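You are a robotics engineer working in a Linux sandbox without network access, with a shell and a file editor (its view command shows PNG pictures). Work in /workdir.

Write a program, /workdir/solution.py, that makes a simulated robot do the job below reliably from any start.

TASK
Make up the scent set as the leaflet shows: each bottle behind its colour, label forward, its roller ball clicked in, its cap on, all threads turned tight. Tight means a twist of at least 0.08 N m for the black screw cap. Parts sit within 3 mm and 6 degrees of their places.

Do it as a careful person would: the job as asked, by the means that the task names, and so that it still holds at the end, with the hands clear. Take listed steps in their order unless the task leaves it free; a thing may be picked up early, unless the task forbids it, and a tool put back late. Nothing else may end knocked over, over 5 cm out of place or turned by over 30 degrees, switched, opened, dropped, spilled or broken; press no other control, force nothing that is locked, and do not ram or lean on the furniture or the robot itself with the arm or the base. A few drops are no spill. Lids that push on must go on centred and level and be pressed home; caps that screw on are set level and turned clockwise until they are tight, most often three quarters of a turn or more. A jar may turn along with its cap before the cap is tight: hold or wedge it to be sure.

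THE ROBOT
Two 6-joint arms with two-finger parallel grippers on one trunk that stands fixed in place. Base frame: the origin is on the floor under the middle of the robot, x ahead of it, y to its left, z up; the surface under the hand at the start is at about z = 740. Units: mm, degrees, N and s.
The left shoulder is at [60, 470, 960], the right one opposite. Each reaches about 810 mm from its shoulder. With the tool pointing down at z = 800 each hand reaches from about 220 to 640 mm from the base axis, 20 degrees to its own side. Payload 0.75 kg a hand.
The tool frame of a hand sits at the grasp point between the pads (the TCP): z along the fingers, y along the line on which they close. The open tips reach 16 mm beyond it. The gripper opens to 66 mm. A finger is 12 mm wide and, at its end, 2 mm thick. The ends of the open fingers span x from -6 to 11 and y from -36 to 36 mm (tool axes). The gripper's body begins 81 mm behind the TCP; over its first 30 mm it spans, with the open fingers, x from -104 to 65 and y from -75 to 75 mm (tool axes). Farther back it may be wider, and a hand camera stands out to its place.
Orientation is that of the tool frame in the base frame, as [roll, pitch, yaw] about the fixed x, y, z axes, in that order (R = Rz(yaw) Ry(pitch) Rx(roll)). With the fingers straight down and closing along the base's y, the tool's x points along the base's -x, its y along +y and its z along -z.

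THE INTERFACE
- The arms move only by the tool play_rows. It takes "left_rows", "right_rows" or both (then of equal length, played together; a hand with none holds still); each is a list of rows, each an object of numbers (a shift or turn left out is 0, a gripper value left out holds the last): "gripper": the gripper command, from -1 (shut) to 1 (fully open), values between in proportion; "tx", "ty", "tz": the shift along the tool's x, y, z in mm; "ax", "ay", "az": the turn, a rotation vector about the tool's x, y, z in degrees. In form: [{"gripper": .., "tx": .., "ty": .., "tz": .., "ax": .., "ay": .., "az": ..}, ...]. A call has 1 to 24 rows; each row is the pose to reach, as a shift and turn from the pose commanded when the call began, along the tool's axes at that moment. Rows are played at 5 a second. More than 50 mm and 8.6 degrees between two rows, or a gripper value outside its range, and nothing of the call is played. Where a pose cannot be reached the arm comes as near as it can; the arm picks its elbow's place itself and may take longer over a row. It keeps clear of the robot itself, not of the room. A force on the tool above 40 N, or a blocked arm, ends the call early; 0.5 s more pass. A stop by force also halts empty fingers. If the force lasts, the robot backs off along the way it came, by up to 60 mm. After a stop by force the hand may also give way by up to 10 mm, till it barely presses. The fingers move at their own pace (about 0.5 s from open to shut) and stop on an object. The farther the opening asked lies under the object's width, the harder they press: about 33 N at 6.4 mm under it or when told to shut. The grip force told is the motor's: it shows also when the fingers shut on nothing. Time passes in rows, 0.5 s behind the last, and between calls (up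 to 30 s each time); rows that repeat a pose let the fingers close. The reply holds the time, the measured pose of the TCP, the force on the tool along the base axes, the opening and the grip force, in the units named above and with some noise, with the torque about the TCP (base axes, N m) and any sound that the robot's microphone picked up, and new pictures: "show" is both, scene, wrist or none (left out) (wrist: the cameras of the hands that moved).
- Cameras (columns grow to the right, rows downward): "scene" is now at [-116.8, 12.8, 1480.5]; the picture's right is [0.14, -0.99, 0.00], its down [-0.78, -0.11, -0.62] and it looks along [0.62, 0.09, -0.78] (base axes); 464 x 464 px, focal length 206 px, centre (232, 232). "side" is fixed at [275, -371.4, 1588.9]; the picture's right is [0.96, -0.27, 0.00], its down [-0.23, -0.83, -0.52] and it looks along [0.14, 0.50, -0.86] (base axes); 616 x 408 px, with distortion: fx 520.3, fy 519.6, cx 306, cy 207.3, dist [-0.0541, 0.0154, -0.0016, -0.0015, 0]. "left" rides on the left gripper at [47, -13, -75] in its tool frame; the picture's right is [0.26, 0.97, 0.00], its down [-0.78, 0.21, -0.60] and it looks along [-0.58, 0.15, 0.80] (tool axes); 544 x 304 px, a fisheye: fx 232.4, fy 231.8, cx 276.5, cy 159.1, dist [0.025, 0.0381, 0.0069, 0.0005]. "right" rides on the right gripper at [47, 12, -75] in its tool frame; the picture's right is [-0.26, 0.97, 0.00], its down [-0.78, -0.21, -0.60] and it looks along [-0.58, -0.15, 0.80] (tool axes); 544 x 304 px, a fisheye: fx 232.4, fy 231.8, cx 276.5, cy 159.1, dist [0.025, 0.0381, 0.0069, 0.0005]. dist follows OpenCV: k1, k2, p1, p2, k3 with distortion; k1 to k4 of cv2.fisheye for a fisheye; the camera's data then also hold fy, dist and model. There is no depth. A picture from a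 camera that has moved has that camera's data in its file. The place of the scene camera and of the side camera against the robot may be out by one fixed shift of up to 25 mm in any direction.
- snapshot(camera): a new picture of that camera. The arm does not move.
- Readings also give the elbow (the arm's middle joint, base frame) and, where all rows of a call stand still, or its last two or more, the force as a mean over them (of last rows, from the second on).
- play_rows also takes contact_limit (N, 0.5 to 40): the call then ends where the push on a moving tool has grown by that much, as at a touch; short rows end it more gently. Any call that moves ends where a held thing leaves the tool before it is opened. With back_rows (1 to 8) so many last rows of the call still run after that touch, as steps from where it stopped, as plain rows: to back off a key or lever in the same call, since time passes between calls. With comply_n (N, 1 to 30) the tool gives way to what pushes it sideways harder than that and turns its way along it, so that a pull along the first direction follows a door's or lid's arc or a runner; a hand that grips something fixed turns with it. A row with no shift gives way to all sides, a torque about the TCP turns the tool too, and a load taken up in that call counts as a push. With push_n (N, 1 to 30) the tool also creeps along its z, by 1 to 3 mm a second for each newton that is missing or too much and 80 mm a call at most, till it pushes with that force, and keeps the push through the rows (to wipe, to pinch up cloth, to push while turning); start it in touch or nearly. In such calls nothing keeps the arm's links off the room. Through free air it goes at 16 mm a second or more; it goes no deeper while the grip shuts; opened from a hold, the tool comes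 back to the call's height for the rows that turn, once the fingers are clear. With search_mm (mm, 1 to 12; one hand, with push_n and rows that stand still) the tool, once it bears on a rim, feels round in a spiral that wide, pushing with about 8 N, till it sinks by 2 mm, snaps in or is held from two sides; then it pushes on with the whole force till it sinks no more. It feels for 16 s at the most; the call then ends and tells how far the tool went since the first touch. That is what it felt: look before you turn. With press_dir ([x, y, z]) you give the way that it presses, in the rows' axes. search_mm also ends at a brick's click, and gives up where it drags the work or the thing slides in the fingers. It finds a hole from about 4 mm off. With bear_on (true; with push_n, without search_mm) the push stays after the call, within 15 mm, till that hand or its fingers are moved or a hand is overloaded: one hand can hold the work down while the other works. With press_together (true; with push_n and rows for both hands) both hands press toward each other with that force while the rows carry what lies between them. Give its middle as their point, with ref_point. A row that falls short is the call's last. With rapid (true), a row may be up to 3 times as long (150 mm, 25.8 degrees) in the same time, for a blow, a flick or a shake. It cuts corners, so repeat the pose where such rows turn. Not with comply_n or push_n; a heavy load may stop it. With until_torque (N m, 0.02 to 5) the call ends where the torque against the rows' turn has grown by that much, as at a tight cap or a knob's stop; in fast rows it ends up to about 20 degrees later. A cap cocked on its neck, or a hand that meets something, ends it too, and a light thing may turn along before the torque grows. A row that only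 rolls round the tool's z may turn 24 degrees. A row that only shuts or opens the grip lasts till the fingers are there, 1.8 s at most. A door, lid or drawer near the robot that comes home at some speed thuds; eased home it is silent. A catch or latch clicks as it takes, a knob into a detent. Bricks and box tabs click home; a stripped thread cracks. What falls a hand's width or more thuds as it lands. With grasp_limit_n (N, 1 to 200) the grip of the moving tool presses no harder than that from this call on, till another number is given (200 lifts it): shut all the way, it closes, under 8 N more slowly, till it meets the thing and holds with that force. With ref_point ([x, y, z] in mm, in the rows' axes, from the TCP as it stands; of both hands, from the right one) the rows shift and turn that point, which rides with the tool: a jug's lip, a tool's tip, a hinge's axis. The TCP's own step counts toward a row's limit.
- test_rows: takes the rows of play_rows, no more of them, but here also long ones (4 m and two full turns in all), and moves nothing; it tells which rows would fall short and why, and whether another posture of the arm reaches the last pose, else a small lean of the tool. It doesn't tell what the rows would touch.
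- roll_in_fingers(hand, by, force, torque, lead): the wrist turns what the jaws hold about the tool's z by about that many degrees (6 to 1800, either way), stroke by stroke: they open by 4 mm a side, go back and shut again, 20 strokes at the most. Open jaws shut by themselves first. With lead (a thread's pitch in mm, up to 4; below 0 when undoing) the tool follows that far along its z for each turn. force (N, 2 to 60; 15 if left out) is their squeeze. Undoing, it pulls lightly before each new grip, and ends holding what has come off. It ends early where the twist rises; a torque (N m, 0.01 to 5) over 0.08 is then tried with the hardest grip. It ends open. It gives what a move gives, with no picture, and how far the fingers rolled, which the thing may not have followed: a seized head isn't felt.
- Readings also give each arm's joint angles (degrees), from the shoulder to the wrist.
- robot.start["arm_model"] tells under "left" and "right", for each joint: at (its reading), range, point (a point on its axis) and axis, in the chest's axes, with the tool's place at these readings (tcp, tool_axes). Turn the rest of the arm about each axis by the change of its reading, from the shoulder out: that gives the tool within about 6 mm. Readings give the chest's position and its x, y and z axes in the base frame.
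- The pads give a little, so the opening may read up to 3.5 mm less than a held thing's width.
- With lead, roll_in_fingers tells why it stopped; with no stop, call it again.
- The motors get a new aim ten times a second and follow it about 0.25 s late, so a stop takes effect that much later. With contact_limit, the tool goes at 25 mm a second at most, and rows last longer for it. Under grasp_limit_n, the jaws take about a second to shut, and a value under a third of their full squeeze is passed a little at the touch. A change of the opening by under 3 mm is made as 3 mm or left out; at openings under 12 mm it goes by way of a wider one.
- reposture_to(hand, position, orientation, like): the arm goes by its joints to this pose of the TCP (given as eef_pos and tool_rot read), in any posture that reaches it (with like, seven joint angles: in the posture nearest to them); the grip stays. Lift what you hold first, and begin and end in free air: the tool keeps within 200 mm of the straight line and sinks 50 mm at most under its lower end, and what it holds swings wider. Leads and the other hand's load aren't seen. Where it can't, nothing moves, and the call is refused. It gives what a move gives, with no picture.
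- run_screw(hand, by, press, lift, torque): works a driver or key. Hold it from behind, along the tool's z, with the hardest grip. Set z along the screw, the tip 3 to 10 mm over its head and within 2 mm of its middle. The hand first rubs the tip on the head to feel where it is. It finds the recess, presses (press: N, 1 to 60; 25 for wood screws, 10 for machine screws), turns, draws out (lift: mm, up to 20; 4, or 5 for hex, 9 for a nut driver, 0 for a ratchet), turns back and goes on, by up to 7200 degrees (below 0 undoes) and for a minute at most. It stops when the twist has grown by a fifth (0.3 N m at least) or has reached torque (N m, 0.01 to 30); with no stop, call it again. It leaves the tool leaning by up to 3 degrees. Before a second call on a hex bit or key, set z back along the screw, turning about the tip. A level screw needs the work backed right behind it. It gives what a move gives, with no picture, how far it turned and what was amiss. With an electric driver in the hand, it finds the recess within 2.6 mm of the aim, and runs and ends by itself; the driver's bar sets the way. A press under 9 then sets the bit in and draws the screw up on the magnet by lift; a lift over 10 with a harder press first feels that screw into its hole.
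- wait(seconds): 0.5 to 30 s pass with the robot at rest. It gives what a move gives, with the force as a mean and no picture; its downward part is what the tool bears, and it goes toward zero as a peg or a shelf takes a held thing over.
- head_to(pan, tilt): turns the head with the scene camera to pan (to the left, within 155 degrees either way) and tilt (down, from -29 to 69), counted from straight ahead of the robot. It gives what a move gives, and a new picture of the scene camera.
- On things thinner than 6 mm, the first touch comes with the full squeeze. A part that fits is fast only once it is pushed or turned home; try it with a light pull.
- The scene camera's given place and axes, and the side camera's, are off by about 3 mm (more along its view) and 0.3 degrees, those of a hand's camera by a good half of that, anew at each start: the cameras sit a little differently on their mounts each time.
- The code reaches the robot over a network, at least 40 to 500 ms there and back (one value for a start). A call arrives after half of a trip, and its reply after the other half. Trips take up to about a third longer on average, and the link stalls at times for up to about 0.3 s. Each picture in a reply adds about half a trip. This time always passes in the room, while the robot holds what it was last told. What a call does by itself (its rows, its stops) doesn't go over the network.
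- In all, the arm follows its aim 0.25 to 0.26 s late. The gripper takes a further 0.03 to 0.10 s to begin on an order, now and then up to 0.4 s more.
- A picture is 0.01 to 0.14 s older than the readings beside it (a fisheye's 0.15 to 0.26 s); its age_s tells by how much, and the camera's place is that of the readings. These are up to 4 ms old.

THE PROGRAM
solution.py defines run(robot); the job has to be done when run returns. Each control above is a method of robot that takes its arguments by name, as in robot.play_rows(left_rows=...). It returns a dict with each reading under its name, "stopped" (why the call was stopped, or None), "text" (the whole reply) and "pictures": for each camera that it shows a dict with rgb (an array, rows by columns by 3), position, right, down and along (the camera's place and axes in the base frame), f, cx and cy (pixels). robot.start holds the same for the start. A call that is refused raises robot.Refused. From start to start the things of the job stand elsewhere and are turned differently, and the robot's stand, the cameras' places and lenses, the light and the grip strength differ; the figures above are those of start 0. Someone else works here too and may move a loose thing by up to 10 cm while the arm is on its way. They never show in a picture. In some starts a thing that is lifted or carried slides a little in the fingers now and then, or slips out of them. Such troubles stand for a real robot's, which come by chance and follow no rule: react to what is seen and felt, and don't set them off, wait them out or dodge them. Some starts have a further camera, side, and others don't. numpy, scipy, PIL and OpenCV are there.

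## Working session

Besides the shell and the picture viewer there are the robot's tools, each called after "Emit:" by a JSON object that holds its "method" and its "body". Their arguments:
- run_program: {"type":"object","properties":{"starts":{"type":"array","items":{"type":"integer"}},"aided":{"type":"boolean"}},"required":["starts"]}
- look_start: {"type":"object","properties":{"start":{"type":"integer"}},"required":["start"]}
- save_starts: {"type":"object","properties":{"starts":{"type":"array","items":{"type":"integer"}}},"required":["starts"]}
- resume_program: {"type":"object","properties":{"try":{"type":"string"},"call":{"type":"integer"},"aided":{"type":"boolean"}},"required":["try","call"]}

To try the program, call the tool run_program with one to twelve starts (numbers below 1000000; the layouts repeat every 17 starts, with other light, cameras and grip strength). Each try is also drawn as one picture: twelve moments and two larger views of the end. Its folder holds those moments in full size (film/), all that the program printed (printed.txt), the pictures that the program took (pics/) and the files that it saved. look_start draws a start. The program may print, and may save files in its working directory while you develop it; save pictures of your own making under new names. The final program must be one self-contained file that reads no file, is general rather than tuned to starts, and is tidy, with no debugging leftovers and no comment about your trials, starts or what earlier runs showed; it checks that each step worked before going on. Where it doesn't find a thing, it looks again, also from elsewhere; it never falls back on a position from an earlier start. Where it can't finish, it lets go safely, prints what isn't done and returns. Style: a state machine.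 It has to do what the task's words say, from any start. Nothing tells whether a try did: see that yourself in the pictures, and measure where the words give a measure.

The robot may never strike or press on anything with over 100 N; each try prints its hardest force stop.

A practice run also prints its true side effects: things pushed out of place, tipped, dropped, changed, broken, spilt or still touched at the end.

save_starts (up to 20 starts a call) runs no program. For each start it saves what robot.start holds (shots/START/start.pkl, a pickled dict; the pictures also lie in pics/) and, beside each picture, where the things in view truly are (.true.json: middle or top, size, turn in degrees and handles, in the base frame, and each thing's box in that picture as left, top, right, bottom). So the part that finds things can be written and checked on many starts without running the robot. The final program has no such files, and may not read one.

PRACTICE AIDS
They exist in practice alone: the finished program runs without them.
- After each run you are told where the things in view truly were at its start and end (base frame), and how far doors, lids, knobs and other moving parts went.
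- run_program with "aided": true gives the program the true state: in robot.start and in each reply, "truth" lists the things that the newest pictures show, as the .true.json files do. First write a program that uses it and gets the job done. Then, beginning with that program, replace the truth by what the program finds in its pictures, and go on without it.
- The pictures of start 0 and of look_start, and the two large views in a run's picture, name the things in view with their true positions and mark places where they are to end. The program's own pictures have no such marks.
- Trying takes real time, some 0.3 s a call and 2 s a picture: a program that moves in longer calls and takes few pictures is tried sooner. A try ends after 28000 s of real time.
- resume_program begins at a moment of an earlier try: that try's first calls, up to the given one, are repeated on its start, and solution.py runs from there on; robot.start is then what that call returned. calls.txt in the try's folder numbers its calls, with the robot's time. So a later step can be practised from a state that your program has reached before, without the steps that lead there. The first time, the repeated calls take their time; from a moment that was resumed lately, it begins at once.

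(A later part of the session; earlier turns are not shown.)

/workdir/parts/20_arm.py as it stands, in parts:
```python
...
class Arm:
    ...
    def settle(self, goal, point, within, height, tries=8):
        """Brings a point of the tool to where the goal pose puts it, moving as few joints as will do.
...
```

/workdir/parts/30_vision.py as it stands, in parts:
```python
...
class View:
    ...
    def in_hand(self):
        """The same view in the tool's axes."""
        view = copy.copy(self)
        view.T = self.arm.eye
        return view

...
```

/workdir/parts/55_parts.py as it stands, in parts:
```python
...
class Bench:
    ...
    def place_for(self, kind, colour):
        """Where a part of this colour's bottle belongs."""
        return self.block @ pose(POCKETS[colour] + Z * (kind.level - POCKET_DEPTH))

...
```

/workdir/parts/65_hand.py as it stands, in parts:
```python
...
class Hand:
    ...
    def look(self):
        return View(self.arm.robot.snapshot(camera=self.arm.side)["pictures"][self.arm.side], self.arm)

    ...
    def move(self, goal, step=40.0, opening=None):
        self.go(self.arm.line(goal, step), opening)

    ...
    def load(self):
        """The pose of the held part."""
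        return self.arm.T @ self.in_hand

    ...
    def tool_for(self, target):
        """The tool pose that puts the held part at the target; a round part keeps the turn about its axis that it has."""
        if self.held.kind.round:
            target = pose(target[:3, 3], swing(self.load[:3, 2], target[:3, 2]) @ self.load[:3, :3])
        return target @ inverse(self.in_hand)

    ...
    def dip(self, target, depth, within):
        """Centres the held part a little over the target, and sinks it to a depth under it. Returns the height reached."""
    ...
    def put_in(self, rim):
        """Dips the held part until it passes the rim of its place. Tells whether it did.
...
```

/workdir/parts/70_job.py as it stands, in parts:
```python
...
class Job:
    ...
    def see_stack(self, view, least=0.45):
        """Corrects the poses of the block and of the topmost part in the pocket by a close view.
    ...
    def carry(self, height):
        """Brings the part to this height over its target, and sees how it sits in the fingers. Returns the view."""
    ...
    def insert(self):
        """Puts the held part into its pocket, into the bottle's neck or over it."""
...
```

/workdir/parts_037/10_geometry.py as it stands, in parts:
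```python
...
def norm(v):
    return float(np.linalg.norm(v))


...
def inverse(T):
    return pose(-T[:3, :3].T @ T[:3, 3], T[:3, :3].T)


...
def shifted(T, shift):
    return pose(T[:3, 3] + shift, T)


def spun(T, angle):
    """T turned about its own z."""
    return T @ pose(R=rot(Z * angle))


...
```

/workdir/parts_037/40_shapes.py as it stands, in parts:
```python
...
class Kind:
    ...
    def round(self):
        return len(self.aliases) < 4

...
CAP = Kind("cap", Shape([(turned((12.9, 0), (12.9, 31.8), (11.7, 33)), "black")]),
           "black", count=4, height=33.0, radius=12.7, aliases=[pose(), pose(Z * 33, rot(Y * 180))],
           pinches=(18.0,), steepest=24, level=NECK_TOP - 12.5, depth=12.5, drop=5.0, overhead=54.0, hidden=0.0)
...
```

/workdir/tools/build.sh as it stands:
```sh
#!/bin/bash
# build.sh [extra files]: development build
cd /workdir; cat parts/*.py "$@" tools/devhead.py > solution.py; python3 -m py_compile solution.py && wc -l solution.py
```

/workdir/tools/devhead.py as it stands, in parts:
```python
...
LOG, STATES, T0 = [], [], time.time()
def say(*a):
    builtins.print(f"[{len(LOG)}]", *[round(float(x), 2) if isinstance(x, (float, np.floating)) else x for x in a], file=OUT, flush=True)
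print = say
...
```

```bash
cd /workdir && cat parts/60_plan.py
```

```text
# ---------------------------------------------------------------- planning

PINCH = np.array([1.0, 0, 13])  # the point of the tool at which the pads bear
AXIAL_PINCH = np.array([0.4, 0, 13])  # the same for a part that is to turn about the wrist's axis
TIPS = np.array([3.5, 0, 16])  # the middle of the fingers' ends
STROKE = 320.0  # how far the wrist rolls in one go
HOVER = 45.0  # how far back the tool stands for a look at what it is about to take
FINGER_GAP = 6.0

FINGER_POINTS = np.vstack([np.linspace(corners[:2], corners[2:], 5).reshape(-1, 3) for piece, count in zip(FINGER, (14, 4))
                           for corners in np.linspace(piece[:4], piece[-4:], count)])
PALM_POINTS = np.vstack([[[x, y, -76] for x in np.linspace(-108, 69, 13) for y in np.linspace(-79, 79, 11)],
                         box(44, 70, -68, -66) + X * 47, box(177, 158, -135, -111) - X * 19.5, ring(60, -200, 8)])

BEAM = Solid(pose(), 392, 1400, 0, 826)  # the part of its own body that the robot keeps the hands away from

# grip: the tool's pose in the part's axes; target: the part's next pose; gap: between the part and each open finger;
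# skew: how far the closing fingers turn a lying part
Move = namedtuple("Move", "cost arm grip target gap skew", defaults=[FINGER_GAP, 0.0])


def parking(arm):
    return tool_down([330, 440 * arm.sign, 990], 0)


def hand_points(opening):
    finger = FINGER_POINTS + Y * opening / 2
    return np.vstack([finger, finger * [1, -1, 1], PALM_POINTS])


def gap_to(solids, points):
    """The least distance of the points from the solids, as far as it is under 40 mm."""
    low, high = points.min(0) - 40, points.max(0) + 40
    near = [s for s in solids if np.all((s.centre + s.radius > low) & (s.centre - s.radius < high))]
    return min([40.0] + [float(s.distance(points).min()) for s in near])


class Planner:
    """Chooses the arm, the grip and the way."""

    def __init__(self, bench, arms):
        self.bench, self.arms = bench, arms

    def surfaces(self, block=True):
        """What the fingertips may come close to."""
        board = self.bench.board
        solids = [Solid(pose(Z * TABLE_Z), 3000, 3000, -500, 0), Solid(board, BOARD_DEPTH, BOARD_LENGTH, -BOARD_HEIGHT, 0),
                  Solid(board @ RACK_ON_BOARD, RACK_LENGTH, RACK_WIDTH, 0, RACK_HEIGHT)]
        return solids + [self.bench.block_solid] * block

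    def things(self, without=()):
        """What the hand has to keep well away from: the parts, what stands behind the board, the wall and the robot."""
        table = self.bench.board @ pose(-Z * BOARD_HEIGHT)
        leaflet = Solid(table @ pose(X * 125, rot(Y * 20)), 30, 500, 0, 300)
        clutter = [Solid(table @ pose([270, y, 0]), 300, 320, 0, 78) for y in (-460, 460)]
        wall = Solid(table @ pose(Y * (TABLE_LENGTH / 2 + 40)), 1200, 100, 0, 1000)
        parts = [solid for part in self.bench.parts if part not in without for solid in part.solids()]
        return parts + clutter + [leaflet, wall, BEAM]

    def rate(self, arm, tool, opening, surfaces, things):
        """What it costs to bring the open hand to this pose and away again; infinite where that cannot be done."""
        hand = hand_points(opening)
        points = apply(tool, hand)
        if gap_to(surfaces, points) < 1.2:
            return np.inf
        q = arm.solve(tool)
        if q is None or any(arm.within_range(arm.refine(T, q)) is None for T in (backed(tool, HOVER), shifted(tool, Z * 35))):
            return np.inf
        gap = gap_to(things, np.vstack([points] + [apply(backed(tool, back), hand) for back in (HOVER / 2, HOVER)]))
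        if gap < 2.5:
            return np.inf
        return 6 / gap + 3 * ramp(q[2], 80, 33) ** 2 + ramp(q[4], 35, 20) + abs(q[3]) / 90 + (q[5] / 200) ** 2

    # parts

    def plan(self, part, goal=None, below=()):
        """The next move that takes a part to its goal on the parts below: straight there, or else to a better spot.

        With no goal, the part is only to be stood up. Returns None if no hand can take it.
        """
        lying = part.lying and part.kind.round
        for gap, skew in itertools.product((FINGER_GAP, 3.0), (0, 15, -15, 28, -28) if lying else (0,)):
            move = self._next_move(part, part.skewed(skew), goal, list(below), gap)
            if move:
                return move._replace(gap=gap, skew=skew)
        return self._endwise_move(part) if lying else None

    def _endwise_move(self, part):
        """A move that takes a lying round part by its two ends, away from a wall that it lies against; or None."""
        surfaces, things = self.surfaces(), self.things([part])
        for lean, arm, across in itertools.product((0, 15, -15, 30, -30), self.arms, (90, -90)):
            tool = tool_down(part.middle, heading_of(part.T[:3, 2]) + across, lean) @ pose(-PINCH)
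            if self.rate(arm, tool, part.kind.height + 2 * FINGER_GAP, surfaces, things) < np.inf:
                move = self.move_aside(arm, part, part.T, inverse(part.T) @ tool)
                if move:
                    return move
        return None

    def _next_move(self, part, start, goal, below, gap):
        kind, rated = part.kind, {}
        surfaces, things = self.surfaces(), self.things([part] + below)

        def rate(arm, tool):
            key = (arm.side, tool.round(2).tobytes())
            if key not in rated:
                rated[key] = self.rate(arm, tool, 2 * (kind.radius + gap), surfaces, things)
            return rated[key]

        def to_goal(T):
            return self._best_move(kind, T, [] if goal is None else [goal], kind.steepest, rate)

        move = to_goal(start)
        if move or not self._best_move(kind, start, [start], 144, rate):
            return move
        spots, standing = self._free_spots(part), []
        for spot in spots:
            here = [spun(self.bench.rest_pose(kind, spot), yaw) for yaw in range(0, 360, 360 if kind.round else 30)]
            here = [T for T in here if goal is None or to_goal(T)]
            move, standing = self._best_move(kind, start, here, 144, rate), standing + here[:3]
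            if move:
                return move
        for spot in spots:
            lying = [self.bench.rest_pose(kind, spot, heading) for heading in range(0, 360, 45)]
            later = [T for T in standing if norm(T[:2, 3] - spot[:2]) > 35]
            lying = [T for T in lying if self._best_move(kind, T, later, 144, rate, any_face=True)]
            move = self._best_move(kind, start, lying, 144, rate, any_face=True)
            if move:
                return move
        return None

    def _best_move(self, kind, T, targets, steepest, rate, any_face=False):
        """The cheapest way to take a part from the pose T to one of the targets, or None."""
        best = Move(np.inf, None, None, None)
        for (base, grip), arm in itertools.product(self._grips(kind, steepest), self.arms):
            if base >= best.cost or not targets or not self._spins(kind, targets[0], grip, 90):
                continue
            picks = [(rate(arm, spun(T, spin) @ grip), spin) for spin in self._spins(kind, T, grip, 15 if kind.round else 90)]
            for cost, spin in sorted(picks)[:1 if kind.round else 4]:
                for target in targets if base + cost < best.cost else ():
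                    for again in self._spins(kind, target, grip, 15 if kind.round else 90) if kind.round or any_face else [spin]:
                        total = base + cost + rate(arm, spun(target, again) @ grip)
                        if total < best.cost:
                            best = Move(total, arm, spun(np.eye(4), spin) @ grip, spun(target, again - spin))
        return best if best.arm else None

    @staticmethod
    def _grips(kind, steepest):
        """The grips on a part with their costs, the cheapest first. A roller ball is aimed best when seen along its axis."""
        grips, leans = [], [lean for lean in (*range(-144, 145, 12), -42, 42) if abs(lean) <= steepest]
        for lean, (rank, height) in itertools.product(leans, enumerate(kind.pinches)):
            awry = 2 * abs(lean + 12) if kind is ROLLER and steepest < 90 else min(abs(lean), abs(abs(lean) - 90))
            pinch = PINCH + 2 * X * (abs(lean) == 42)  # which keeps the fingertips off the table beside a lying part
            grips.append((0.04 * awry + 0.3 * rank, tool_down(Z * height, 0, lean) @ pose(-pinch)))
        return sorted(grips, key=lambda item: item[0])

    @staticmethod
    def _spins(kind, T, grip, step):
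        """The turns of a grip about the part's axis at which the fingers close about level and point well downwards."""
        tools = {spin: spun(T, spin) @ grip for spin in range(0, 360, step if abs(T[2, 2]) > 0.7 else 90)}
        return [spin for spin, tool in tools.items() if abs(tool[2, 1]) < (0.35 if kind.round else 0.6) and tool[2, 2] < -0.6]

    def upright_move(self, part, stack, arms, roll):
        """The first of these arms that can take a part in its place from straight above, with its wrist at this roll."""
        surfaces, things = self.surfaces(), self.things(stack)
        for arm, spin in itertools.product(arms, (0, 180)):
            q = arm.solve(spun(part.T, spin) @ tool_down(Z * part.kind.pinches[0], 0) @ pose(-PINCH))
            if q is not None:
                tool = arm.forward(q - arm.clockwise * (arm.clockwise @ q - roll))
                grip = tool_down(Z * part.kind.pinches[0], heading_of(-(inverse(part.T) @ tool)[:3, 0])) @ pose(-AXIAL_PINCH)
                if self.rate(arm, part.T @ grip, 2 * (part.kind.radius + FINGER_GAP), surfaces, things) < np.inf:
                    return Move(0, arm, grip, part.T)
        return None

    def move_aside(self, arm, part, now, grip):
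        """A move that stands or lays a part on a free spot in a given grip, right under its pose if it can be; or None."""
        kind, surfaces, things, lying = part.kind, self.surfaces(), self.things(), angle_between(now[:3, 2], Z) > 45
        level = swing(now[:3, 2], now[:3, 2] * [1, 1, 0] if lying else Z) @ now[:3, :3]
        around = apply(now, Z * kind.height / 2) + ring(kind.height / 2 if lying else kind.radius + 5, 0, 8)
        around[:, 2] = self.bench.ground(around)[0]
        clear = np.ptp(around[:, 2]) < 1 and gap_to(things + surfaces[2:], around + Z * 5) > 8
        for spot in [around.mean(0)] * int(clear) + self._free_spots(part):
            middle = [*spot[:2], self.bench.ground(spot)[0] + (kind.radius if lying else kind.height / 2)]
            moves = []
            for yaw in range(-150, 181, 30):
                target = pose(middle, rot(Z * yaw) @ level) @ pose(-Z * kind.height / 2)
                cost = self.rate(arm, target @ grip, kind.width_in(grip) + 2 * FINGER_GAP, surfaces, things)
                moves.append(Move(cost + abs(yaw) / 30, arm, grip, target))
            best = min(moves, key=lambda move: move.cost)
            if best.cost < np.inf:
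                return best
        return None

    def _free_spots(self, part):
        """Level places with room around them, where a part can be set down to be taken anew."""
        board = self.bench.board
        spots = [np.array([x, y, TABLE_Z]) for x in (250, 290) for y in (-370, -300, -230, 170, 240)]
        spots += [apply(board, [x, y, 0]) for x in (-65, -20) for y in range(-120, 121, 40)]
        solids = self.things([part]) + self.surfaces()[2:]
        spots = [spot for spot in spots if gap_to(solids, spot[None] + Z * 5) >= 40 and norm((spot - part.middle)[:2]) > 30]
        return sorted(spots, key=lambda spot: norm(spot - part.middle) + 150 * (spot[2] > TABLE_Z + 1))[:8]

    # travel

    def route(self, arm, goal, body, step):
        """Joint paths up, across and down to the goal, as low as the hand and its load stay clear."""
        end = arm.solve(goal)
        if end is None:
            end = arm.within_range(arm.refine(goal, arm.q), slack=9)
        if end is None:
            raise Trouble(f"the {arm.side} arm cannot reach a pose")
        solids = self.surfaces() + self.things()
        for level in np.arange(min(arm.p[2], goal[2, 3]), 1100, 12):
            first, last = self._raised(arm, arm.q, level), self._raised(arm, end, level)
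            across = arm.sweep(first, last, step)
            postures = np.linspace([first] + across[:-1], across, 2, endpoint=False).reshape(-1, 6).tolist() + [last]
            if all(gap_to(solids, apply(arm.forward(q), body)) > 9 for q in postures):
                break
        up = arm.line(arm.forward(first)) if level > arm.p[2] + 1 else []
        down = arm.line(goal, start=last) if level > goal[2, 3] + 1 else []
        return up, across, down

    @staticmethod
    def _raised(arm, q, level):
        """The posture with the tool lifted to a level, and drawn towards the shoulder if it reaches no higher."""
        T = arm.forward(q)
        inward = unit((arm.shoulder - T[:3, 3]) * [1, 1, 0])
        for drawn in (0, 4, 8, 16, 32, -16, -32) if level > T[2, 3] else ():
            raised = arm.within_range(arm.refine(shifted(T, Z * (level - T[2, 3]) + inward * drawn), q), slack=4)
            if raised is not None:
                return raised
        return q

    def viewpoint(self, arm, point, offset, heading, lean=0.0):
        """A tool pose that has the point at this offset in the tool's axes, leaning outwards as far as reach asks; or None."""
        outward = np.cross(unit((point - arm.shoulder) * [1, 1, 0]), Z)
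        solids = self.surfaces() + self.things()
        for extra in sorted(range(-20, 51, 5), key=abs):
            R = rot(outward * extra) @ tool_down(point, heading, lean)[:3, :3]
            T = pose(point - R @ offset, R)
            if arm.solve(T) is not None and gap_to(solids, apply(T, hand_points(arm.opening))) > 10:
                return T
        return None

    # the block

    def block_is_handy(self):
        """Whether the block lies flat where the right hand can stand upright over every pocket."""
        block = self.bench.block
        tops = [apply(block, POCKETS[colour] + Z * 110) for colour in COLOURS]
        corners = apply(inverse(self.bench.board), BLOCK.corners(block)[0])
        return (angle_between(block[:3, 2], Z) < 2.5 and corners[:, 0].max() < -BOARD_DEPTH / 2 - 2
                and all(norm((top - self.arms[1].shoulder)[:2]) < 595 and norm((top - self.arms[0].shoulder)[:2]) < 650
                        for top in tops))

    def block_path(self):
        """Places (x, y, yaw) along which the block can slide to the bare table in front of the board."""
        block = self.bench.block
        start = np.array([*block[:2, 3], heading_of(block[:3, 0])])
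        solids = self.things(self.bench.placed)[:-1] + self.surfaces()[2:3]
        outline = rectangle(-Z * 28, X * BLOCK_LENGTH / 2, Y * BLOCK_WIDTH / 2, 7.0, 0.0)[0]

        def places(a, b):
            return np.linspace(a, b, int(norm((b - a) * [1, 1, 2]) / 12) + 2)[1:]

        def cost(path):
            points = [apply(upright([x, y, self.bench.board[2, 3] + BLOCK_HEIGHT], yaw), outline) for x, y, yaw in path]
            gaps = np.array([min(gap_to(solids, P), P[:, 0].min() - 165) for P in points])
            return len(path) + np.sum(np.maximum(35 - gaps, 0) ** 3) / 1500

        paths = []
        for turn in (wrap(90 - start[2]), wrap(-90 - start[2])):
            end = np.array([*WORKPLACE, start[2] + turn])
            for dx, dy, share in itertools.product((0, -40, -80, -120), (-80, -40, 0, 40), (-0.2, 0, 0.5, 1)):
                via = start + [dx, dy, share * turn]
                paths.append(np.vstack([places(start, via), places(via, end)]))
        return min(sorted(paths, key=len)[:80], key=cost)

    def block_grip(self, path):
        """The arm, the grip on a wall between or beside the pockets, that wall's thickness, and how much of the path it serves."""
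        block, things, best = self.bench.block, self.things(self.bench.placed), (np.inf, None)
        walls = [([x, 9], 90, 25) for x in (0, -55, 55)] + [([x, -21], 0, 30) for x in (-27.5, 27.5, -82.5, 82.5)]
        for arm, (site, heading, thickness), flip, lean in itertools.product(self.arms, walls, (0, 180), (0, 15, -15, 30, -30)):
            tip = np.r_[site, -13] + direction(heading + flip) * (2.8 + 0.24 * lean)
            grip = tool_down(tip, heading + flip, lean) @ pose(-Z * 16)
            cost = self.rate(arm, block @ grip, thickness + 2 * FINGER_GAP, self.surfaces(block=False), self.things())
            q, served = arm.solve(block @ grip), 0
            for x, y, yaw in path if cost < np.inf else ():
                tool = upright([x, y, block[2, 3]], yaw) @ grip
                q = arm.within_range(arm.refine(tool, q))
                if q is None or gap_to(things, apply(tool, hand_points(thickness))) < 5:
                    break
                served += 1
            cost += norm(site) / 30 + abs(lean) / 20 + 8 * (1 - served / len(path)) + 2 * (served < len(path))
            if served >= min(3, len(path)) and cost < best[0]:
                best = (cost, (arm, grip, thickness, path[:served]))
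        return best[1]
```

```bash
cd /workdir && cat > tools/t_facet.py <<'E'
# the cap's yaw against the line on which the fingers close, before and after the grip
import sys; sys.path.insert(0,'/workdir/tools')
import pickle,glob,os,re,numpy as np
from scipy.spatial.transform import Rotation
wrap=lambda a:(a+180)%360-180
rows=[]
def head(log,k,side):
    while side+'_tool_rot' not in log[k][2]: k-=1
    R=Rotation.from_euler('xyz',log[k][2][side+'_tool_rot'],degrees=True).as_matrix()
    return np.degrees(np.arctan2(R[1,1],R[0,1])),np.array(log[k][2][side+'_eef_pos']),np.degrees(np.arccos(-R[2,2]))
for d in sorted(sum([glob.glob(f'/workdir/runs/{r}*') for r in sys.argv[1:]],[])):
    if not os.path.exists(d+'/log.pkl'): continue
    st,log=pickle.load(open(d+'/log.pkl','rb'))
    L=[(int(m[1]),m[2]) for m in (re.match(r'\[(\d+)\]\s+(.*)',l) for l in open(d+'/out.txt')) if m]
    for i,(c,t) in enumerate(L):
        if t.startswith('took cap'):
            side,width=t.split()[2],float(t.split()[3])
            h0,p0,lean=head(log,c-1,side)
            k=max(k for k in range(c) if log[k][0]=='snapshot')
            near=lambda k,p:min((x for x in log[k][2].get('truth',[]) if 'cap' in x['name']),key=lambda x:np.linalg.norm(p-x['centre']),default=None)
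            a=near(k,p0)
            k2=next((k for k in range(c,len(log)) if log[k][0]=='snapshot'),None)
            if k2 is None or a is None: continue
            h1,p1,lean1=head(log,k2,side); b=near(k2,p1)
            if b is None or b['tilt']>10: continue
            rows.append((wrap(a['yaw']-h0) if a['tilt']<5 else None,wrap(b['yaw']-h1),width,lean,lean1,os.path.basename(d),c))
    del log
pickle.dump(rows,open('/workdir/v/facet.pkl','wb'))
E
python3 tools/t_facet.py 029 030 031 032 037 043; python3 - <<'E'
import pickle,numpy as np
R=pickle.load(open('/workdir/v/facet.pkl','rb'))
S=[r for r in R if r[0] is not None]
a=np.array([r[0] for r in S]);b=np.array([r[1] for r in S]);w=np.array([r[2] for r in S])
print(len(R),len(S))
for n in (8,10,12,16,20,24,32):
    f=lambda x:np.exp(1j*np.radians(x*n)).mean()
    print(n,abs(f(a)).round(2),abs(f(b)).round(2),(np.degrees(np.angle(f(b)))/n).round(1), abs(f(np.array([r[1] for r in R if r[0] is None]))).round(2))
o=np.argsort(a%30)
print(' '.join(f"{a[i]%30:.0f}>{(b[i]-a[i]+180)%360-180:.0f}({w[i]})" for i in o[::2]))
E
```

```text
239 231
8 0.09 0.09 17.9 0.32
10 0.11 0.08 5.9 0.12
12 0.13 0.08 -6.6 0.22
16 0.32 0.3 -10.3 0.1
20 0.16 0.19 6.3 0.14
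24 0.15 0.1 -2.4 0.73
32 0.17 0.17 -1.3 0.36
0>-5(23.8) 1>2(23.8) 1>0(23.8) 1>1(23.9) 1>1(23.8) 2>-0(23.7) 2>-1(23.8) 2>-1(24.0) 2>-0(23.7) 2>-0(23.8) 2>1(23.8) 3>1(23.8) 3>-1(23.8) 3>-0(23.9) 3>-1(23.7) 4>0(23.7) 5>1(23.8) 6>0(23.8) 6>1(23.8) 6>1(23.8) 6>3(23.7) 7>-2(23.8) 8>-0(23.8) 9>-1(23.5) 9>-1(23.8) 9>-1(23.8) 9>-0(23.4) 9>-0(23.9) 9>-1(23.8) 9>-0(23.8) 10>-0(23.7) 10>1(23.5) 10>1(23.5) 10>0(23.4) 11>-1(23.7) 11>-1(23.5) 11>1(23.2) 11>-2(23.7) 11>-0(23.4) 11>-1(23.5) 11>-0(23.5) 12>-0(23.5) 12>-1(23.4) 13>-2(23.8) 13>-1(23.8) 13>-0(23.3) 13>1(23.3) 15>-1(23.2) 15>-1(23.7) 16>1(23.5) 16>0(23.4) 17>-1(23.6) 17>-1(23.3) 17>-0(23.6) 17>-1(23.4) 17>-1(23.6) 17>-0(23.4) 17>0(23.5) 18>-0(23.6) 18>-0(23.4) 18>14(23.4) 18>-1(23.6) 18>-1(23.5) 18>-0(23.5) 18>-1(23.4) 19>-1(23.5) 19>-1(23.5) 20>-2(23.2) 21>-0(23.5) 21>-0(23.5) 21>-1(23.3) 21>-1(23.3) 21>-1(23.3) 21>-3(23.3) 21>-2(23.5) 22>-0(23.6) 22>-6(23.7) 23>-0(23.2) 24>-1(23.2) 24>-72(23.3) 24>-1(23.2) 24>-4(23.8) 25>-2(23.2) 25>-9(23.8) 25>-2(23.7) 25>-2(23.8) 26>-1(23.8) 26>0(24.0) 26>-1(23.8) 26>-1(23.9) 26>-0(23.8) 26>1(23.7) 26>-1(23.8) 26>1(23.7) 26>-1(23.8) 26>-0(23.8) 26>-0(23.8) 26>1(24.0) 26>-0(24.0) 26>-0(23.8) 27>-0(23.8) 27>0(23.8) 27>2(23.7) 27>1(23.8) 28>0(23.8) 28>1(23.9) 28>6(23.8) 28>-1(23.5) 28>0(23.9) 28>-2(23.7) 28>2(23.8) 28>-1(23.8) 28>-1(23.7) 28>-2(23.8) 30>0(23.8) 30>0(23.8)
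```

```bash
cd /workdir && cat tools/devhead.py; cat tools/resume.py; cat exp/stop.py; ls exp; cat parts/40_shapes.py | sed -n 1,203p | grep -n "Kind\|CAP\|ROLLER" 
```

```text
# ================================================================ development harness
import pickle, time, traceback, glob, io, builtins
np.set_printoptions(precision=2, suppress=True, linewidth=200)
OUT = open("out.txt", "w")
LOG, STATES, T0 = [], [], time.time()
def say(*a):
    builtins.print(f"[{len(LOG)}]", *[round(float(x), 2) if isinstance(x, (float, np.floating)) else x for x in a], file=OUT, flush=True)
print = say
cv2.setNumThreads(1)
def packed(d):
    if not d.get("pictures"): return {k: v for k, v in d.items() if k != "truth"}
    opts = [cv2.IMWRITE_JPEG_QUALITY, 96, cv2.IMWRITE_JPEG_SAMPLING_FACTOR, cv2.IMWRITE_JPEG_SAMPLING_FACTOR_444]
    return {**d, "pictures": {c: {**p, "rgb": cv2.imencode(".jpg", np.ascontiguousarray(p["rgb"][..., ::-1]), opts)[1]} for c, p in d["pictures"].items()}}
class Recorder:
    def __init__(self, robot):
        self._robot, self.start, self.Refused = robot, robot.start, robot.Refused
        self.last = robot.start; self.time = robot.start["time"]
    def __getattr__(self, name):
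        def call(**kw):
            try:
                d = getattr(self._robot, name)(**kw)
            except self.Refused as e:
                LOG.append((name, kw, {"refused": str(e)})); say("REFUSED", name, e); raise
            LOG.append((name, kw, packed(d))); self.last = d; self.time = d.get("time", self.time)
            if d.get("stopped"): say("STOPPED", name, d["stopped"][:150])
            if d.get("heard"): say("HEARD", d["heard"])
            return d
        return call
def _named():
    return {"robot": None, **{k.name: k for k in [*BOTTLES.values(), ROLLER, CAP]}, **{n: v for n, v in globals().items() if isinstance(v, type) and v.__module__ == Job.__module__}}
def freeze(job):
    ids = {id(v): k for k, v in _named().items() if v is not None}; ids[id(job.robot)] = "robot"
    f = io.BytesIO(); p = pickle.Pickler(f); p.persistent_id = lambda o: ids.get(id(o)); p.dump(job); return f.getvalue()
def thaw(blob, robot):
    names = {**_named(), "robot": robot}
    u = pickle.Unpickler(io.BytesIO(blob)); u.persistent_load = names.get; return u.load()
def run(robot):
    rec = Recorder(robot)
    try:
        if globals().get("RESUME") and robot.start["time"] > 1:
            job = thaw(base64.b64decode(RESUME), rec); say("resumed in", job.state, robot.start["time"])
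        else:
            job = Job(rec)
        if "experiment" in globals(): return experiment(job, rec)
        while job.state and job.state != globals().get("STOP_AT") and rec.time < globals().get("STOP_TIME", 1e9):
            STATES.append((len(LOG), job.state, freeze(job))); say("==", job.state, job.colour, "t=%.0f" % rec.time, "real %.0f cpu %.0f" % (time.time() - T0, time.process_time()))
            job.step()
    except Exception:
        traceback.print_exc(file=OUT); traceback.print_exc()
    finally:
        OUT.flush()
        try: STATES.append((len(LOG), job.state, freeze(job)))
        except Exception: pass
        pickle.dump((robot.start, LOG), open("log.pkl", "wb")); pickle.dump(STATES, open("states.pkl", "wb"))
# resume.py RUN CALL : writes exp/resume.py with the job's state at that call
import pickle,sys,glob,base64
S=pickle.load(open(glob.glob(f'/workdir/runs/{sys.argv[1]}*/states.pkl')[0],'rb'))
n,state,blob=[s for s in S if s[0]==int(sys.argv[2])][-1 if len(sys.argv)<4 else int(sys.argv[3])]
open('/workdir/exp/resume.py','w').write(f'\nimport base64\nRESUME = {base64.b64encode(blob)!r}\n');print(n,state,len(blob))
STOP_TIME = 1700
base.py
body.py
common.py
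drop.py
e1.py
e10.py
e11.py
e2.py
e3.py
e4.py
e5.py
e6.py
e7.py
e8.py
e9.py
resume.py
stop.py
151:class Kind:
185:    return Kind(f"{colour} bottle", shape, colour, count=1, height=NECK_TOP, radius=14.0,
191:ROLLER = Kind("roller ball", Shape([(turned((4.2, 0), (5.55, 1.6), (5.55, PLUG)), "plain"),
196:CAP = Kind("cap", Shape([(turned((12.9, 0), (12.9, 31.8), (11.7, 33)), "black")]),
```

```bash
cd /workdir && cat > exp/stress.py <<'E'

def experiment(job, rec):
    hand, arm, rng = job.hand, job.hand.arm, np.random.default_rng(SEED)
    job.see_stack(job.carry(CAP.overhead))
    stack = job.bench.stacks[job.colour]
    rim = shifted(job.bench.place_for(CAP, job.colour), Z * CAP.depth); rim[:2, 3] = stack[-1].T[:2, 3]
    def rel():
        T = next(d for k, kw, d in LOG[::-1] if k == "snapshot")["truth"]
        cap = max((t for t in T if "cap" in t["name"]), key=lambda t: t["centre"][2]); b = next(t for t in T if job.colour in t["name"])
        return wrap(cap["yaw"] - b["yaw"]), cap["centre"], b["centre"]
    hand.move(shifted(hand.tool_for(rim), Z * 20), step=10)
    hand.arm.settle(shifted(hand.tool_for(rim), Z * 20), hand.in_hand[:3, 3], within=1.5, height=3.0)
    hits = []
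    for phase in PHASES:
        hand.move(shifted(hand.tool_for(shifted(rim, np.mean(hits, 0) if hits else 0)), Z * 7), step=6)
        hand.look()
        by = (phase - rel()[0] + 7.5) % 15 - 7.5
        hand.move(spun(hand.load, by) @ inverse(hand.in_hand), step=6)
        if not hits:
            ok = hand.put_in(rim)
        else:
            ok = hand.dip(shifted(rim, np.mean(hits, 0) + rng.normal(0, 0.35, 3) * [1, 1, 0] - hand.drift), CAP.drop + 3, 0.8) < -CAP.drop / 2
        at = hand.load[:3, 3] - rim[:3, 3]
        if ok: hits.append(at * [1, 1, 0])
        hand.look()
        say("STRESS", phase, rel()[0] % 15, ok, at, arm.push, rel())
E
python3 tools/resume.py 043_start360 517; echo "SEED=1; PHASES=[7.5,5,10,6,9,4,11]*6+[1,0,-1]*25" > exp/cfg.py; tools/build.sh exp/resume.py exp/cfg.py exp/stress.py
```

```text
517 insert 21759
2391 solution.py
```

Emit:
{"method": "resume_program", "body": {"try": "043_start360", "call": 517, "aided": true}}

```text
start 360: the program ran to its end; ended at 981 s after 199 calls; force stops 0; side effects: scent cap2 is still touched; picture: runs/044_start360/film.png
truly, at the start (base frame, mm): marble tester block middle [453.0, 154.0, 769.0], turned -143.0 degrees; pink scent bottle middle [426.0, 367.0, 790.0], turned 53.0 degrees; green scent bottle middle [522.0, 305.0, 790.0], turned 70.0 degrees; purple scent bottle middle [444.0, 307.0, 790.0], turned -79.0 degrees; orange scent bottle middle [532.0, 385.0, 790.0], turned -92.0 degrees; roller ball middle [434.0, -49.0, 768.0], turned -88.0 degrees; black screw cap middle [426.0, -114.0, 769.0], turned -88.0 degrees; roller ball middle [478.0, -47.0, 768.0], turned -88.0 degrees; black screw cap middle [477.0, -124.0, 769.0], turned -88.0 degrees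; roller ball middle [522.0, -46.0, 768.0], turned -88.0 degrees; black screw cap middle [526.0, -111.0, 769.0], turned -88.0 degrees; roller ball middle [566.0, -45.0, 768.0], turned -88.0 degrees; black screw cap middle [577.0, -121.0, 769.0], turned -88.0 degrees; blue work board middle [494.0, 133.0, 752.0], turned -88.0 degrees; scent set leaflet middle [709.0, 114.0, 873.0], turned -89.0 degrees
truly, at the end (base frame, mm): marble tester block middle [256.0, -26.0, 757.0], turned -89.0 degrees; pink scent bottle middle [263.0, 56.0, 787.0], turned -89.0 degrees; green scent bottle middle [265.0, 1.0, 787.0], turned -89.0 degrees; purple scent bottle middle [268.0, -51.0, 793.0], turned -89.0 degrees; orange scent bottle middle [267.0, -108.0, 787.0], turned -89.0 degrees; roller ball middle [263.0, 56.0, 829.0], turned 5.0 degrees; black screw cap middle [263.0, 56.0, 829.0], turned 139.0 degrees; roller ball middle [265.0, 1.0, 829.0], turned 18.0 degrees; black screw cap middle [265.0, 1.0, 829.0], turned 124.0 degrees; roller ball middle [271.0, -47.0, 835.0], turned 48.0 degrees; black screw cap middle [273.0, -44.0, 847.0], turned -132.0 degrees; roller ball middle [267.0, -108.0, 829.0], turned 138.0 degrees; black screw cap middle [575.0, -122.0, 769.0], turned -88.0 degrees; blue work board middle [493.0, 132.0, 752.0], turned -88.0 degrees; towel middle [661.0, 575.0, 766.0], its own corners [[669.0, 482.0, 743.0], [723.0, 571.0, 743.0], [710.0, 688.0, 743.0], [610.0, 495.0, 773.0]], 20% lying open
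Traceback (most recent call last):
  File "solution.py", line 2381, in run
    if "experiment" in globals(): return experiment(job, rec)
                                         ~~~~~~~~~~^^^^^^^^^^
  File "solution.py", line 2324, in experiment
    hand.move(shifted(hand.tool_for(shifted(rim, np.mean(hits, 0) if hits else 0)), Z * 7), step=6)
    ~~~~~~~~~^^^^^^^^^^^^^^^^^^^^^^^^^^^^^^^^^^^^^^^^^^^^^^^^^^^^^^^^^^^^^^^^^^^^^^^^^^^^^^^^^^^^^^
  File "solution.py", line 1564, in move
    self.go(self.arm.line(goal, step), opening)
    ~~~~~~~^^^^^^^^^^^^^^^^^^^^^^^^^^^^^^^^^^^^
  File "solution.py", line 1559, in go
    self.arm.follow(path, opening, learn=learn)
    ~~~~~~~~~~~~~~~^^^^^^^^^^^^^^^^^^^^^^^^^^^^
  File "solution.py", line 285, in follow
    self.play(commands + commands[-1:], opening)
    ~~~~~~~~~^^^^^^^^^^^^^^^^^^^^^^^^^^^^^^^^^^^
  File "solution.py", line 265, in play
    raise Trouble(f"the {self.side} arm fell short: {reply['stopped'] or 'out of reach'}")
<run_path>.Trouble: the right arm fell short: stopped in row 1 (right hand): the held thing left the tool; the commanded pose is now the measured one
```

```bash
cd /workdir && grep -E "STRESS|HEARD|STOPPED" runs/044_start360/out.txt | sed -E 's/ +/ /g; s/\.0//g' | cut -c1-130 | head -60
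```

```text
[27] STRESS 7.5 9 False [-0.15 -0.43 0. ] 9.7 (39, [264, -55, 842], [265, -54, 787])
[47] STRESS 5 5 True [ 0.17 -1.4 -4.94] 8.1 (35, [265, -56, 837], [265, -55, 788])
[62] STRESS 10 6 True [ 09 -18 -3.55] 4.7 (36, [265, -55, 838], [265, -55, 789])
[77] STRESS 6 7 True [-0.51 -17 -4.84] 2.5 (37, [264, -55, 837], [265, -55, 788])
[92] STRESS 9 7 True [-0.97 -2.3 -4.41] 4.9 (37, [264, -56, 837], [265, -55, 788])
[100] STRESS 4 6 True [-0.95 -2.22 -4.56] 4.2 (36, [264, -56, 837], [264, -55, 788])
[115] STRESS 11 6 True [-1. -26 -4.52] 4.9 (36, [264, -56, 837], [264, -55, 788])
[123] STRESS 7.5 6 True [-1.32 -2.69 -4.41] 6.3 (36, [264, -56, 837], [264, -55, 788])
[137] STRESS 5 5 True [-1.47 -2.61 -4.69] 5.6 (35, [263, -56, 837], [264, -55, 788])
[152] STRESS 10 9 False [0.26 0.58 0.13] 10.4 (39, [265, -54, 842], [266, -55, 787])
[163] STRESS 6 6 False [-0.28 -1.16 08] 9.3 (36, [265, -55, 842], [265, -54, 787])
[177] STRESS 9 8 False [ 0.35 -0.12 -02] 12.7 (38, [265, -54, 842], [266, -54, 787])
[184] STRESS 4 3 False [ 0.23 -0.86 -0.2 ] 12 (33, [265, -55, 842], [266, -54, 787])
[191] STRESS 11 11 False [ 0.49 -0.62 -0.29] 10.5 (26, [265, -55, 841], [265, -54, 787])
[198] STRESS 7.5 5 False [-0.46 -1.38 -17] 3 (-25, [276, -45, 848], [268, -51, 794])
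[199] STOPPED play_rows stopped in row 1 (right hand): the held thing left the tool; the commanded pose is now the measured one
```

```bash
cd /workdir && cat > /tmp/b.py <<'E'
import sys,pickle,numpy as np
st,log=pickle.load(open('/workdir/runs/'+sys.argv[1]+'/log.pkl','rb'))
for c in range(int(sys.argv[2]),int(sys.argv[3])):
    k,kw,d=log[c-1]
    s='right' if 'right_rows' in kw or kw.get('camera')=='right' else 'left'
    if k=='snapshot':
        T=d['truth'];cap=max((t for t in T if 'cap' in t['name']),key=lambda t:t['centre'][2]);b=[t for t in T if sys.argv[4] in t['name']][0]
        print(c,'   cap',cap['centre'],cap['yaw'],cap['tilt'],'bottle',b['centre'],b['yaw'],b['tilt'])
    else: print(c,len(kw.get(s+'_rows',[])),d.get(s+'_eef_pos'),d.get(s+'_tool_rot'),d.get(s+'_width'),d.get(s+'_wrist_force'),d.get(s+'_wrist_torque')[2],d.get('heard') or '')
E
python3 /tmp/b.py 044_start360 184 200 purple;echo; python3 /tmp/b.py 044_start360 45 63 purple
```

```text
184    cap [265.0, -55.0, 842.0] -56.0 3 bottle [266.0, -54.0, 787.0] -89.0 1
185 3 [267.0, -62.7, 858.0] [-179.9, 10.2, -99.7] 23.5 [1.4, 1.6, -8.0] -0.11 
186    cap [264.0, -57.0, 848.0] -56.0 2 bottle [265.0, -55.0, 788.0] -89.0 1
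187 3 [267.9, -61.8, 859.0] [-179.4, 10.7, -106.6] 23.5 [6.8, 11.8, -3.7] 0.02 
188 2 [266.8, -60.6, 856.0] [-179.7, 11.1, -106.9] 23.5 [0.0, 0.9, 4.3] 0.07 
189    cap [264.0, -55.0, 846.0] -63.0 3 bottle [265.0, -54.0, 788.0] -89.0 0
190 5 [268.0, -60.6, 851.7] [-179.5, 10.8, -106.9] 23.5 [-4.1, -8.6, 10.5] 0.05 
191    cap [265.0, -55.0, 841.0] -63.0 2 bottle [265.0, -54.0, 787.0] -89.0 1
192 3 [267.0, -61.6, 859.2] [-179.2, 10.0, -107.0] 23.5 [1.0, 0.8, -7.5] -0.03 
193    cap [264.0, -56.0, 849.0] -63.0 2 bottle [265.0, -55.0, 788.0] -89.0 1
194 2 [267.1, -61.2, 859.4] [-178.8, 10.1, -110.3] 23.5 [6.1, 13.0, -4.4] 0.11 
195 2 [265.6, -61.3, 857.9] [-179.0, 10.8, -110.1] 23.5 [7.4, 13.4, -4.7] 0.05 
196    cap [263.0, -56.0, 848.0] -66.0 2 bottle [265.0, -54.0, 788.0] -89.0 1
197 5 [267.3, -60.9, 851.2] [-178.8, 10.2, -110.1] 23.5 [-1.8, -3.1, 3.0] 0.05 
198    cap [276.0, -45.0, 848.0] -114.0 14 bottle [268.0, -51.0, 794.0] -89.0 8
199 3 [265.0, -64.3, 845.1] [-179.0, 9.0, -110.2] 0.0 [-0.2, -0.8, 0.3] -0.02 

45 4 [268.5, -59.4, 857.1] [-177.7, 10.0, -111.3] 23.7 [3.9, 8.3, -5.0] -0.05 
46 5 [268.0, -60.9, 848.0] [-177.8, 9.0, -111.2] 23.7 [-1.8, -2.3, 8.1] 0.01 
47    cap [265.0, -56.0, 837.0] -54.0 1 bottle [265.0, -55.0, 788.0] -89.0 1
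48 3 [268.0, -61.7, 858.4] [-177.6, 8.8, -111.2] 23.7 [0.9, 1.3, -8.6] -0.05 
49    cap [265.0, -57.0, 847.0] -54.0 1 bottle [265.0, -55.0, 798.0] -89.0 1
50 2 [268.7, -61.8, 858.3] [-178.1, 8.7, -106.8] 23.7 [-5.4, -8.1, 1.9] -0.01 
51 2 [268.6, -61.1, 858.1] [-177.8, 9.0, -106.7] 23.7 [7.2, 11.8, -2.9] -0.08 
52    cap [266.0, -56.0, 847.0] -50.0 1 bottle [265.0, -55.0, 798.0] -86.0 1
53 4 [268.8, -60.5, 858.4] [-177.7, 9.2, -106.8] 23.7 [3.1, 5.0, -0.8] 0.01 
54 2 [268.6, -60.2, 858.5] [-177.5, 9.2, -106.7] 23.7 [3.2, 4.9, -0.2] -0.09 
55 2 [268.6, -60.2, 858.5] [-177.5, 9.2, -106.7] 23.7 [3.8, 3.7, -0.3] -0.05 
56 2 [268.5, -60.1, 858.5] [-177.5, 9.2, -106.7] 23.7 [4.3, 5.3, -0.4] -0.1 
57 2 [268.5, -60.1, 858.5] [-177.5, 9.2, -106.7] 23.7 [4.1, 5.9, -0.8] -0.06 
58 2 [268.5, -60.1, 858.5] [-177.5, 9.3, -106.7] 23.7 [5.4, 5.1, -0.2] -0.1 
59 2 [268.5, -60.0, 858.5] [-177.5, 9.3, -106.7] 23.7 [4.6, 5.7, -0.3] -0.06 
60 2 [268.3, -59.8, 858.3] [-177.4, 9.3, -106.6] 23.7 [4.4, 7.2, -1.0] -0.14 
61 5 [268.0, -60.2, 849.2] [-177.5, 8.7, -106.6] 23.7 [2.7, 1.4, 4.7] -0.1 
62    cap [265.0, -55.0, 838.0] -50.0 0 bottle [265.0, -55.0, 789.0] -86.0 0
```

```bash
cd /workdir && grep -n -A14 "def put_over" parts_037/65_hand.py; grep -n -A22 "def insert" parts_037/70_job.py; sed -n 150,203p parts/40_shapes.py; python3 /tmp/b.py 032_start218 529 542 purple | cut -c1-150; python3 /tmp/b.py 032_start221 276 286 pink| cut -c1-150;  python3 /tmp/b.py 037_start243 451 462 orange| cut -c1-150
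```

```text
182:    def put_over(self, rim):
183-        """Lowers the held cap over the roller ball, which guides it onto the neck. Tells whether it got there."""
184-        over_ball = shifted(self.tool_for(rim), Z * 20)
185-        self.move(over_ball, step=10)
186-        self.see_held(self.look())
187-        self.arm.settle(shifted(self.tool_for(rim), Z * 20), self.in_hand[:3, 3], within=1.2, height=3.0)
188-        self.go(self.arm.line(shifted(self.tool_for(rim), -Z * 3), 4), learn=False)
189-        print("  lowered", self.load[:3, 3] - rim[:3, 3], self.arm.push, round(self.lean))
190-        return self.height_over(rim) < 4
191-
192-    def touch(self, tool):
193-        """Sets the nearly shut fingers down at this pose, where their ends cup a ball."""
194-        self.move(backed(tool, 5), step=10, opening=4.0)
195-        self.arm.settle(self.arm.forward(self.arm.dipped(self.arm.line(tool)[-1], -5)), TIPS, within=1.0, height=2.0)
196-        self.sink(self.arm.p[2] - tool[2, 3])
390:    def insert(self):
391-        """Puts the held part into its pocket, into the bottle's neck or over it."""
392-        hand, kind, stack = self.hand, self.kind, self.bench.stacks[self.colour]
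393-        self.see_stack(self.carry(kind.overhead))
394-        rim = shifted(self.bench.place_for(kind, self.colour), Z * kind.depth)
395-        if stack:
396-            rim[:2, 3] = stack[-1].T[:2, 3]
397-        hand.arm.sounds = ""
398-        if not (hand.put_over(rim) if kind is CAP else hand.put_in(rim)):
399-            raise Trouble(f"the {kind.name} does not go into its place")
400-        self.part.T = hand.load
401-        self.bench.add(self.part, self.colour)
402-        if not kind.round:
403-            return "seat_bottle"
404-        if kind is CAP or hand.lean > 15:
405-            hand.release()
406-        return "click_roller" if kind is ROLLER else "screw_cap"
407-
408-    def seat_bottle(self):
409-        """Lowers the bottle to the bottom of its pocket and checks how it stands."""
410-        hand, part = self.hand, self.part
411-        target = self.bench.place_for(self.kind, self.colour)
412-        hand.go(hand.arm.line(hand.tool_for(target), 4), learn=False)
@dataclass(eq=False)
class Kind:
    """One kind of part. Its origin is the middle of its foot and its z points up its axis."""

    name: str
    shape: Shape
    cue: str
    count: int
    height: float
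    radius: float
    aliases: list  # the changes of pose that leave its outline as it is
    pinches: tuple  # the heights at which the fingers may take it, the best first
    steepest: int  # how far the tool may lean from its axis while it is put in place
    level: float  # how far its place lies above the pocket's floor
    depth: float  # how far above its place it meets the rim that it has to pass
    drop: float  # how far it sinks without force once it has passed that rim
    overhead: float  # how far above its place it is held for a look at that place
    hidden: float  # how much of its foot is out of sight in its place

    @property
    def round(self):
        return len(self.aliases) < 4

    def width_in(self, grip):
        """Its width between the fingers, for the tool's pose in its own axes."""
        return self.height if abs(grip[2, 1]) > 0.7 else 2 * self.radius


NECK_TOP, SHOULDER, PLUG = 75.0, 62.0, 8.0


def bottle(colour):
    shape = Shape([(rounded_box(28, SHOULDER, 3), "like " + colour),  # its label is on the -y face
                   (turned((8.5, SHOULDER), (8.5, 74.5), (8, NECK_TOP)), "like " + colour)],
                  [(*circle(5.9, NECK_TOP), "shade", Z)])
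    return Kind(f"{colour} bottle", shape, colour, count=1, height=NECK_TOP, radius=14.0,
                aliases=[upright(np.zeros(3), yaw) for yaw in (0, 90, 180, 270)],
                pinches=(46.0,), steepest=36, level=0.0, depth=POCKET_DEPTH, drop=7.0, overhead=46.0, hidden=40.0)


BOTTLES = {colour: bottle(colour) for colour in COLOURS}
ROLLER = Kind("roller ball", Shape([(turned((4.2, 0), (5.55, 1.6), (5.55, PLUG)), "plain"),
                                    (turned((8, PLUG), (8, 17.6), (5, 21)), "plain"),
                                    (turned((4.6, 21), (3.5, 22.6), (2, 23.6), (0.1, 24)), None)]),
              "white", count=4, height=24.0, radius=8.0, aliases=[pose()],
              pinches=(14.0, 15.0, 16.0), steepest=36, level=NECK_TOP - PLUG, depth=PLUG, drop=6.6, overhead=40.0, hidden=PLUG)
CAP = Kind("cap", Shape([(turned((12.9, 0), (12.9, 31.8), (11.7, 33)), "black")]),
           "black", count=4, height=33.0, radius=12.7, aliases=[pose(), pose(Z * 33, rot(Y * 180))],
           pinches=(18.0,), steepest=24, level=NECK_TOP - 12.5, depth=12.5, drop=5.0, overhead=54.0, hidden=0.0)
LABEL_POINTS = np.array([[x, -14, z] for x in np.linspace(-8, 8, 5) for z in np.linspace(33, 53, 6)])
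BARE_POINTS = np.array([[x, -14, z] for x in np.linspace(-8, 8, 5) for z in (18, 21, 24)])
MOUTH_POINTS = np.vstack([ring(2.5, 0, 8), ring(5.5, 0, 16), ring(11.2, 0, 24)])  # first the opening, then its rim


529 5 [540.4, -186.2, 809.2] [-179.7, -13.9, 2.0] 23.9 [1.5, 1.1, -7.9] 0.06 
530 22 [285.9, -76.6, 900.5] [-177.9, -9.9, -87.2] 23.9 [7.0, 12.8, -2.6] 0.07 
531    cap [290.0, -89.0, 889.0] -179.0 0 bottle [285.0, -46.0, 787.0] -90.0 0
532 4 [284.1, -92.2, 870.1] [-179.3, -10.8, -86.9] 23.9 [0.5, 0.0, 5.0] -0.03 
533    cap [288.0, -104.0, 859.0] -179.0 2 bottle [285.0, -46.0, 787.0] -90.0 0
534 4 [284.1, -91.4, 873.2] [-179.2, -10.4, -86.7] 23.9 [3.4, 5.6, -4.9] 0.01 
535 2 [282.7, -89.8, 872.7] [-179.1, -10.2, -86.3] 23.9 [-2.4, -4.9, -3.8] -0.02 
536 5 [283.0, -89.0, 856.9] [-178.9, -10.0, -86.1] 23.9 [0.5, 1.1, 4.2] -0.07 
537 2 [283.8, -88.4, 856.6] [-178.8, -9.8, -86.1] 23.9 [3.7, 7.7, 0.6] -0.03 
538 2 [284.0, -88.0, 856.6] [-178.8, -9.7, -86.0] 37.6 [1.6, 3.1, -0.9] -0.05 
539 5 [284.1, -79.6, 901.4] [-179.0, -9.5, -86.2] 37.6 [2.3, 1.7, -6.9] 0.06 
540 21 [283.4, -92.8, 905.5] [-179.5, -1.8, 40.2] 37.6 [6.5, 12.0, -2.0] 0.01 
541    cap [287.0, -108.0, 843.0] 179.0 26 bottle [285.0, -46.0, 787.0] -90.0 0
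276 11 [258.7, -104.4, 897.2] [177.7, -0.7, -114.6] 23.9 [5.3, 8.5, -4.1] -0.03 
277    cap [260.0, -104.0, 884.0] -16.0 0 bottle [261.0, -104.0, 787.0] 88.0 0
278 4 [260.7, -105.1, 876.0] [177.8, -0.1, -114.5] 23.9 [1.7, 2.6, 5.4] 0.08 
279    cap [261.0, -105.0, 862.0] -16.0 1 bottle [261.0, -104.0, 787.0] 88.0 0
280 2 [260.5, -104.1, 875.6] [177.8, 0.2, -114.5] 23.9 [6.5, 8.6, -1.0] 0.01 
281 2 [260.5, -104.1, 875.6] [177.8, 0.2, -114.5] 23.9 [2.8, 5.8, -1.7] 0.02 
282 2 [260.5, -104.1, 875.6] [177.8, 0.2, -114.5] 23.9 [5.4, 8.2, -1.4] 0.04 
283 2 [260.0, -105.7, 875.3] [177.8, -0.2, -114.6] 23.9 [0.9, 1.9, -2.8] 0.02 
284 6 [259.6, -105.9, 858.1] [177.9, 0.1, -114.8] 23.9 [2.3, 3.4, 4.2] -0.02 
285 2 [259.4, -106.1, 858.0] [177.9, 0.1, -114.8] 23.9 [0.0, -0.1, -3.1] 0.05 
451 7 [273.6, -87.2, 898.7] [178.5, -10.3, -94.3] 23.6 [8.8, 15.9, -2.7] 0.03 
452    cap [276.0, -93.0, 884.0] 162.0 0 bottle [271.0, -102.0, 787.0] -94.0 0
453 4 [269.3, -95.6, 877.1] [178.2, -9.7, -94.4] 23.6 [7.5, 15.4, -2.6] 0.07 
454    cap [272.0, -101.0, 863.0] 162.0 1 bottle [271.0, -102.0, 787.0] -94.0 0
455 7 [268.7, -95.2, 855.9] [178.1, -9.5, -94.9] 23.6 [2.4, 3.6, 10.6] -0.01 
456 2 [268.8, -95.0, 856.0] [178.1, -9.4, -94.9] 23.6 [5.6, 8.7, 2.0] -0.05 
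457 2 [268.7, -95.0, 856.1] [178.1, -9.5, -94.9] 37.6 [-1.2, -0.3, -2.9] 0.04 
458 5 [268.8, -86.9, 900.0] [177.9, -9.4, -94.7] 37.6 [0.4, 2.0, -8.2] 0.06 
459 21 [270.3, -98.3, 901.1] [-176.9, 0.1, 38.7] 37.6 [9.0, 13.9, -1.4] 0.06 
460    cap [283.0, 63.0, 829.0] 154.0 0 bottle [271.0, -102.0, 787.0] -95.0 0
461 24 [254.6, -100.0, 902.4] [-176.2, 5.4, -136.8] 66.0 [6.2, 11.7, -1.7] -0.05 
```

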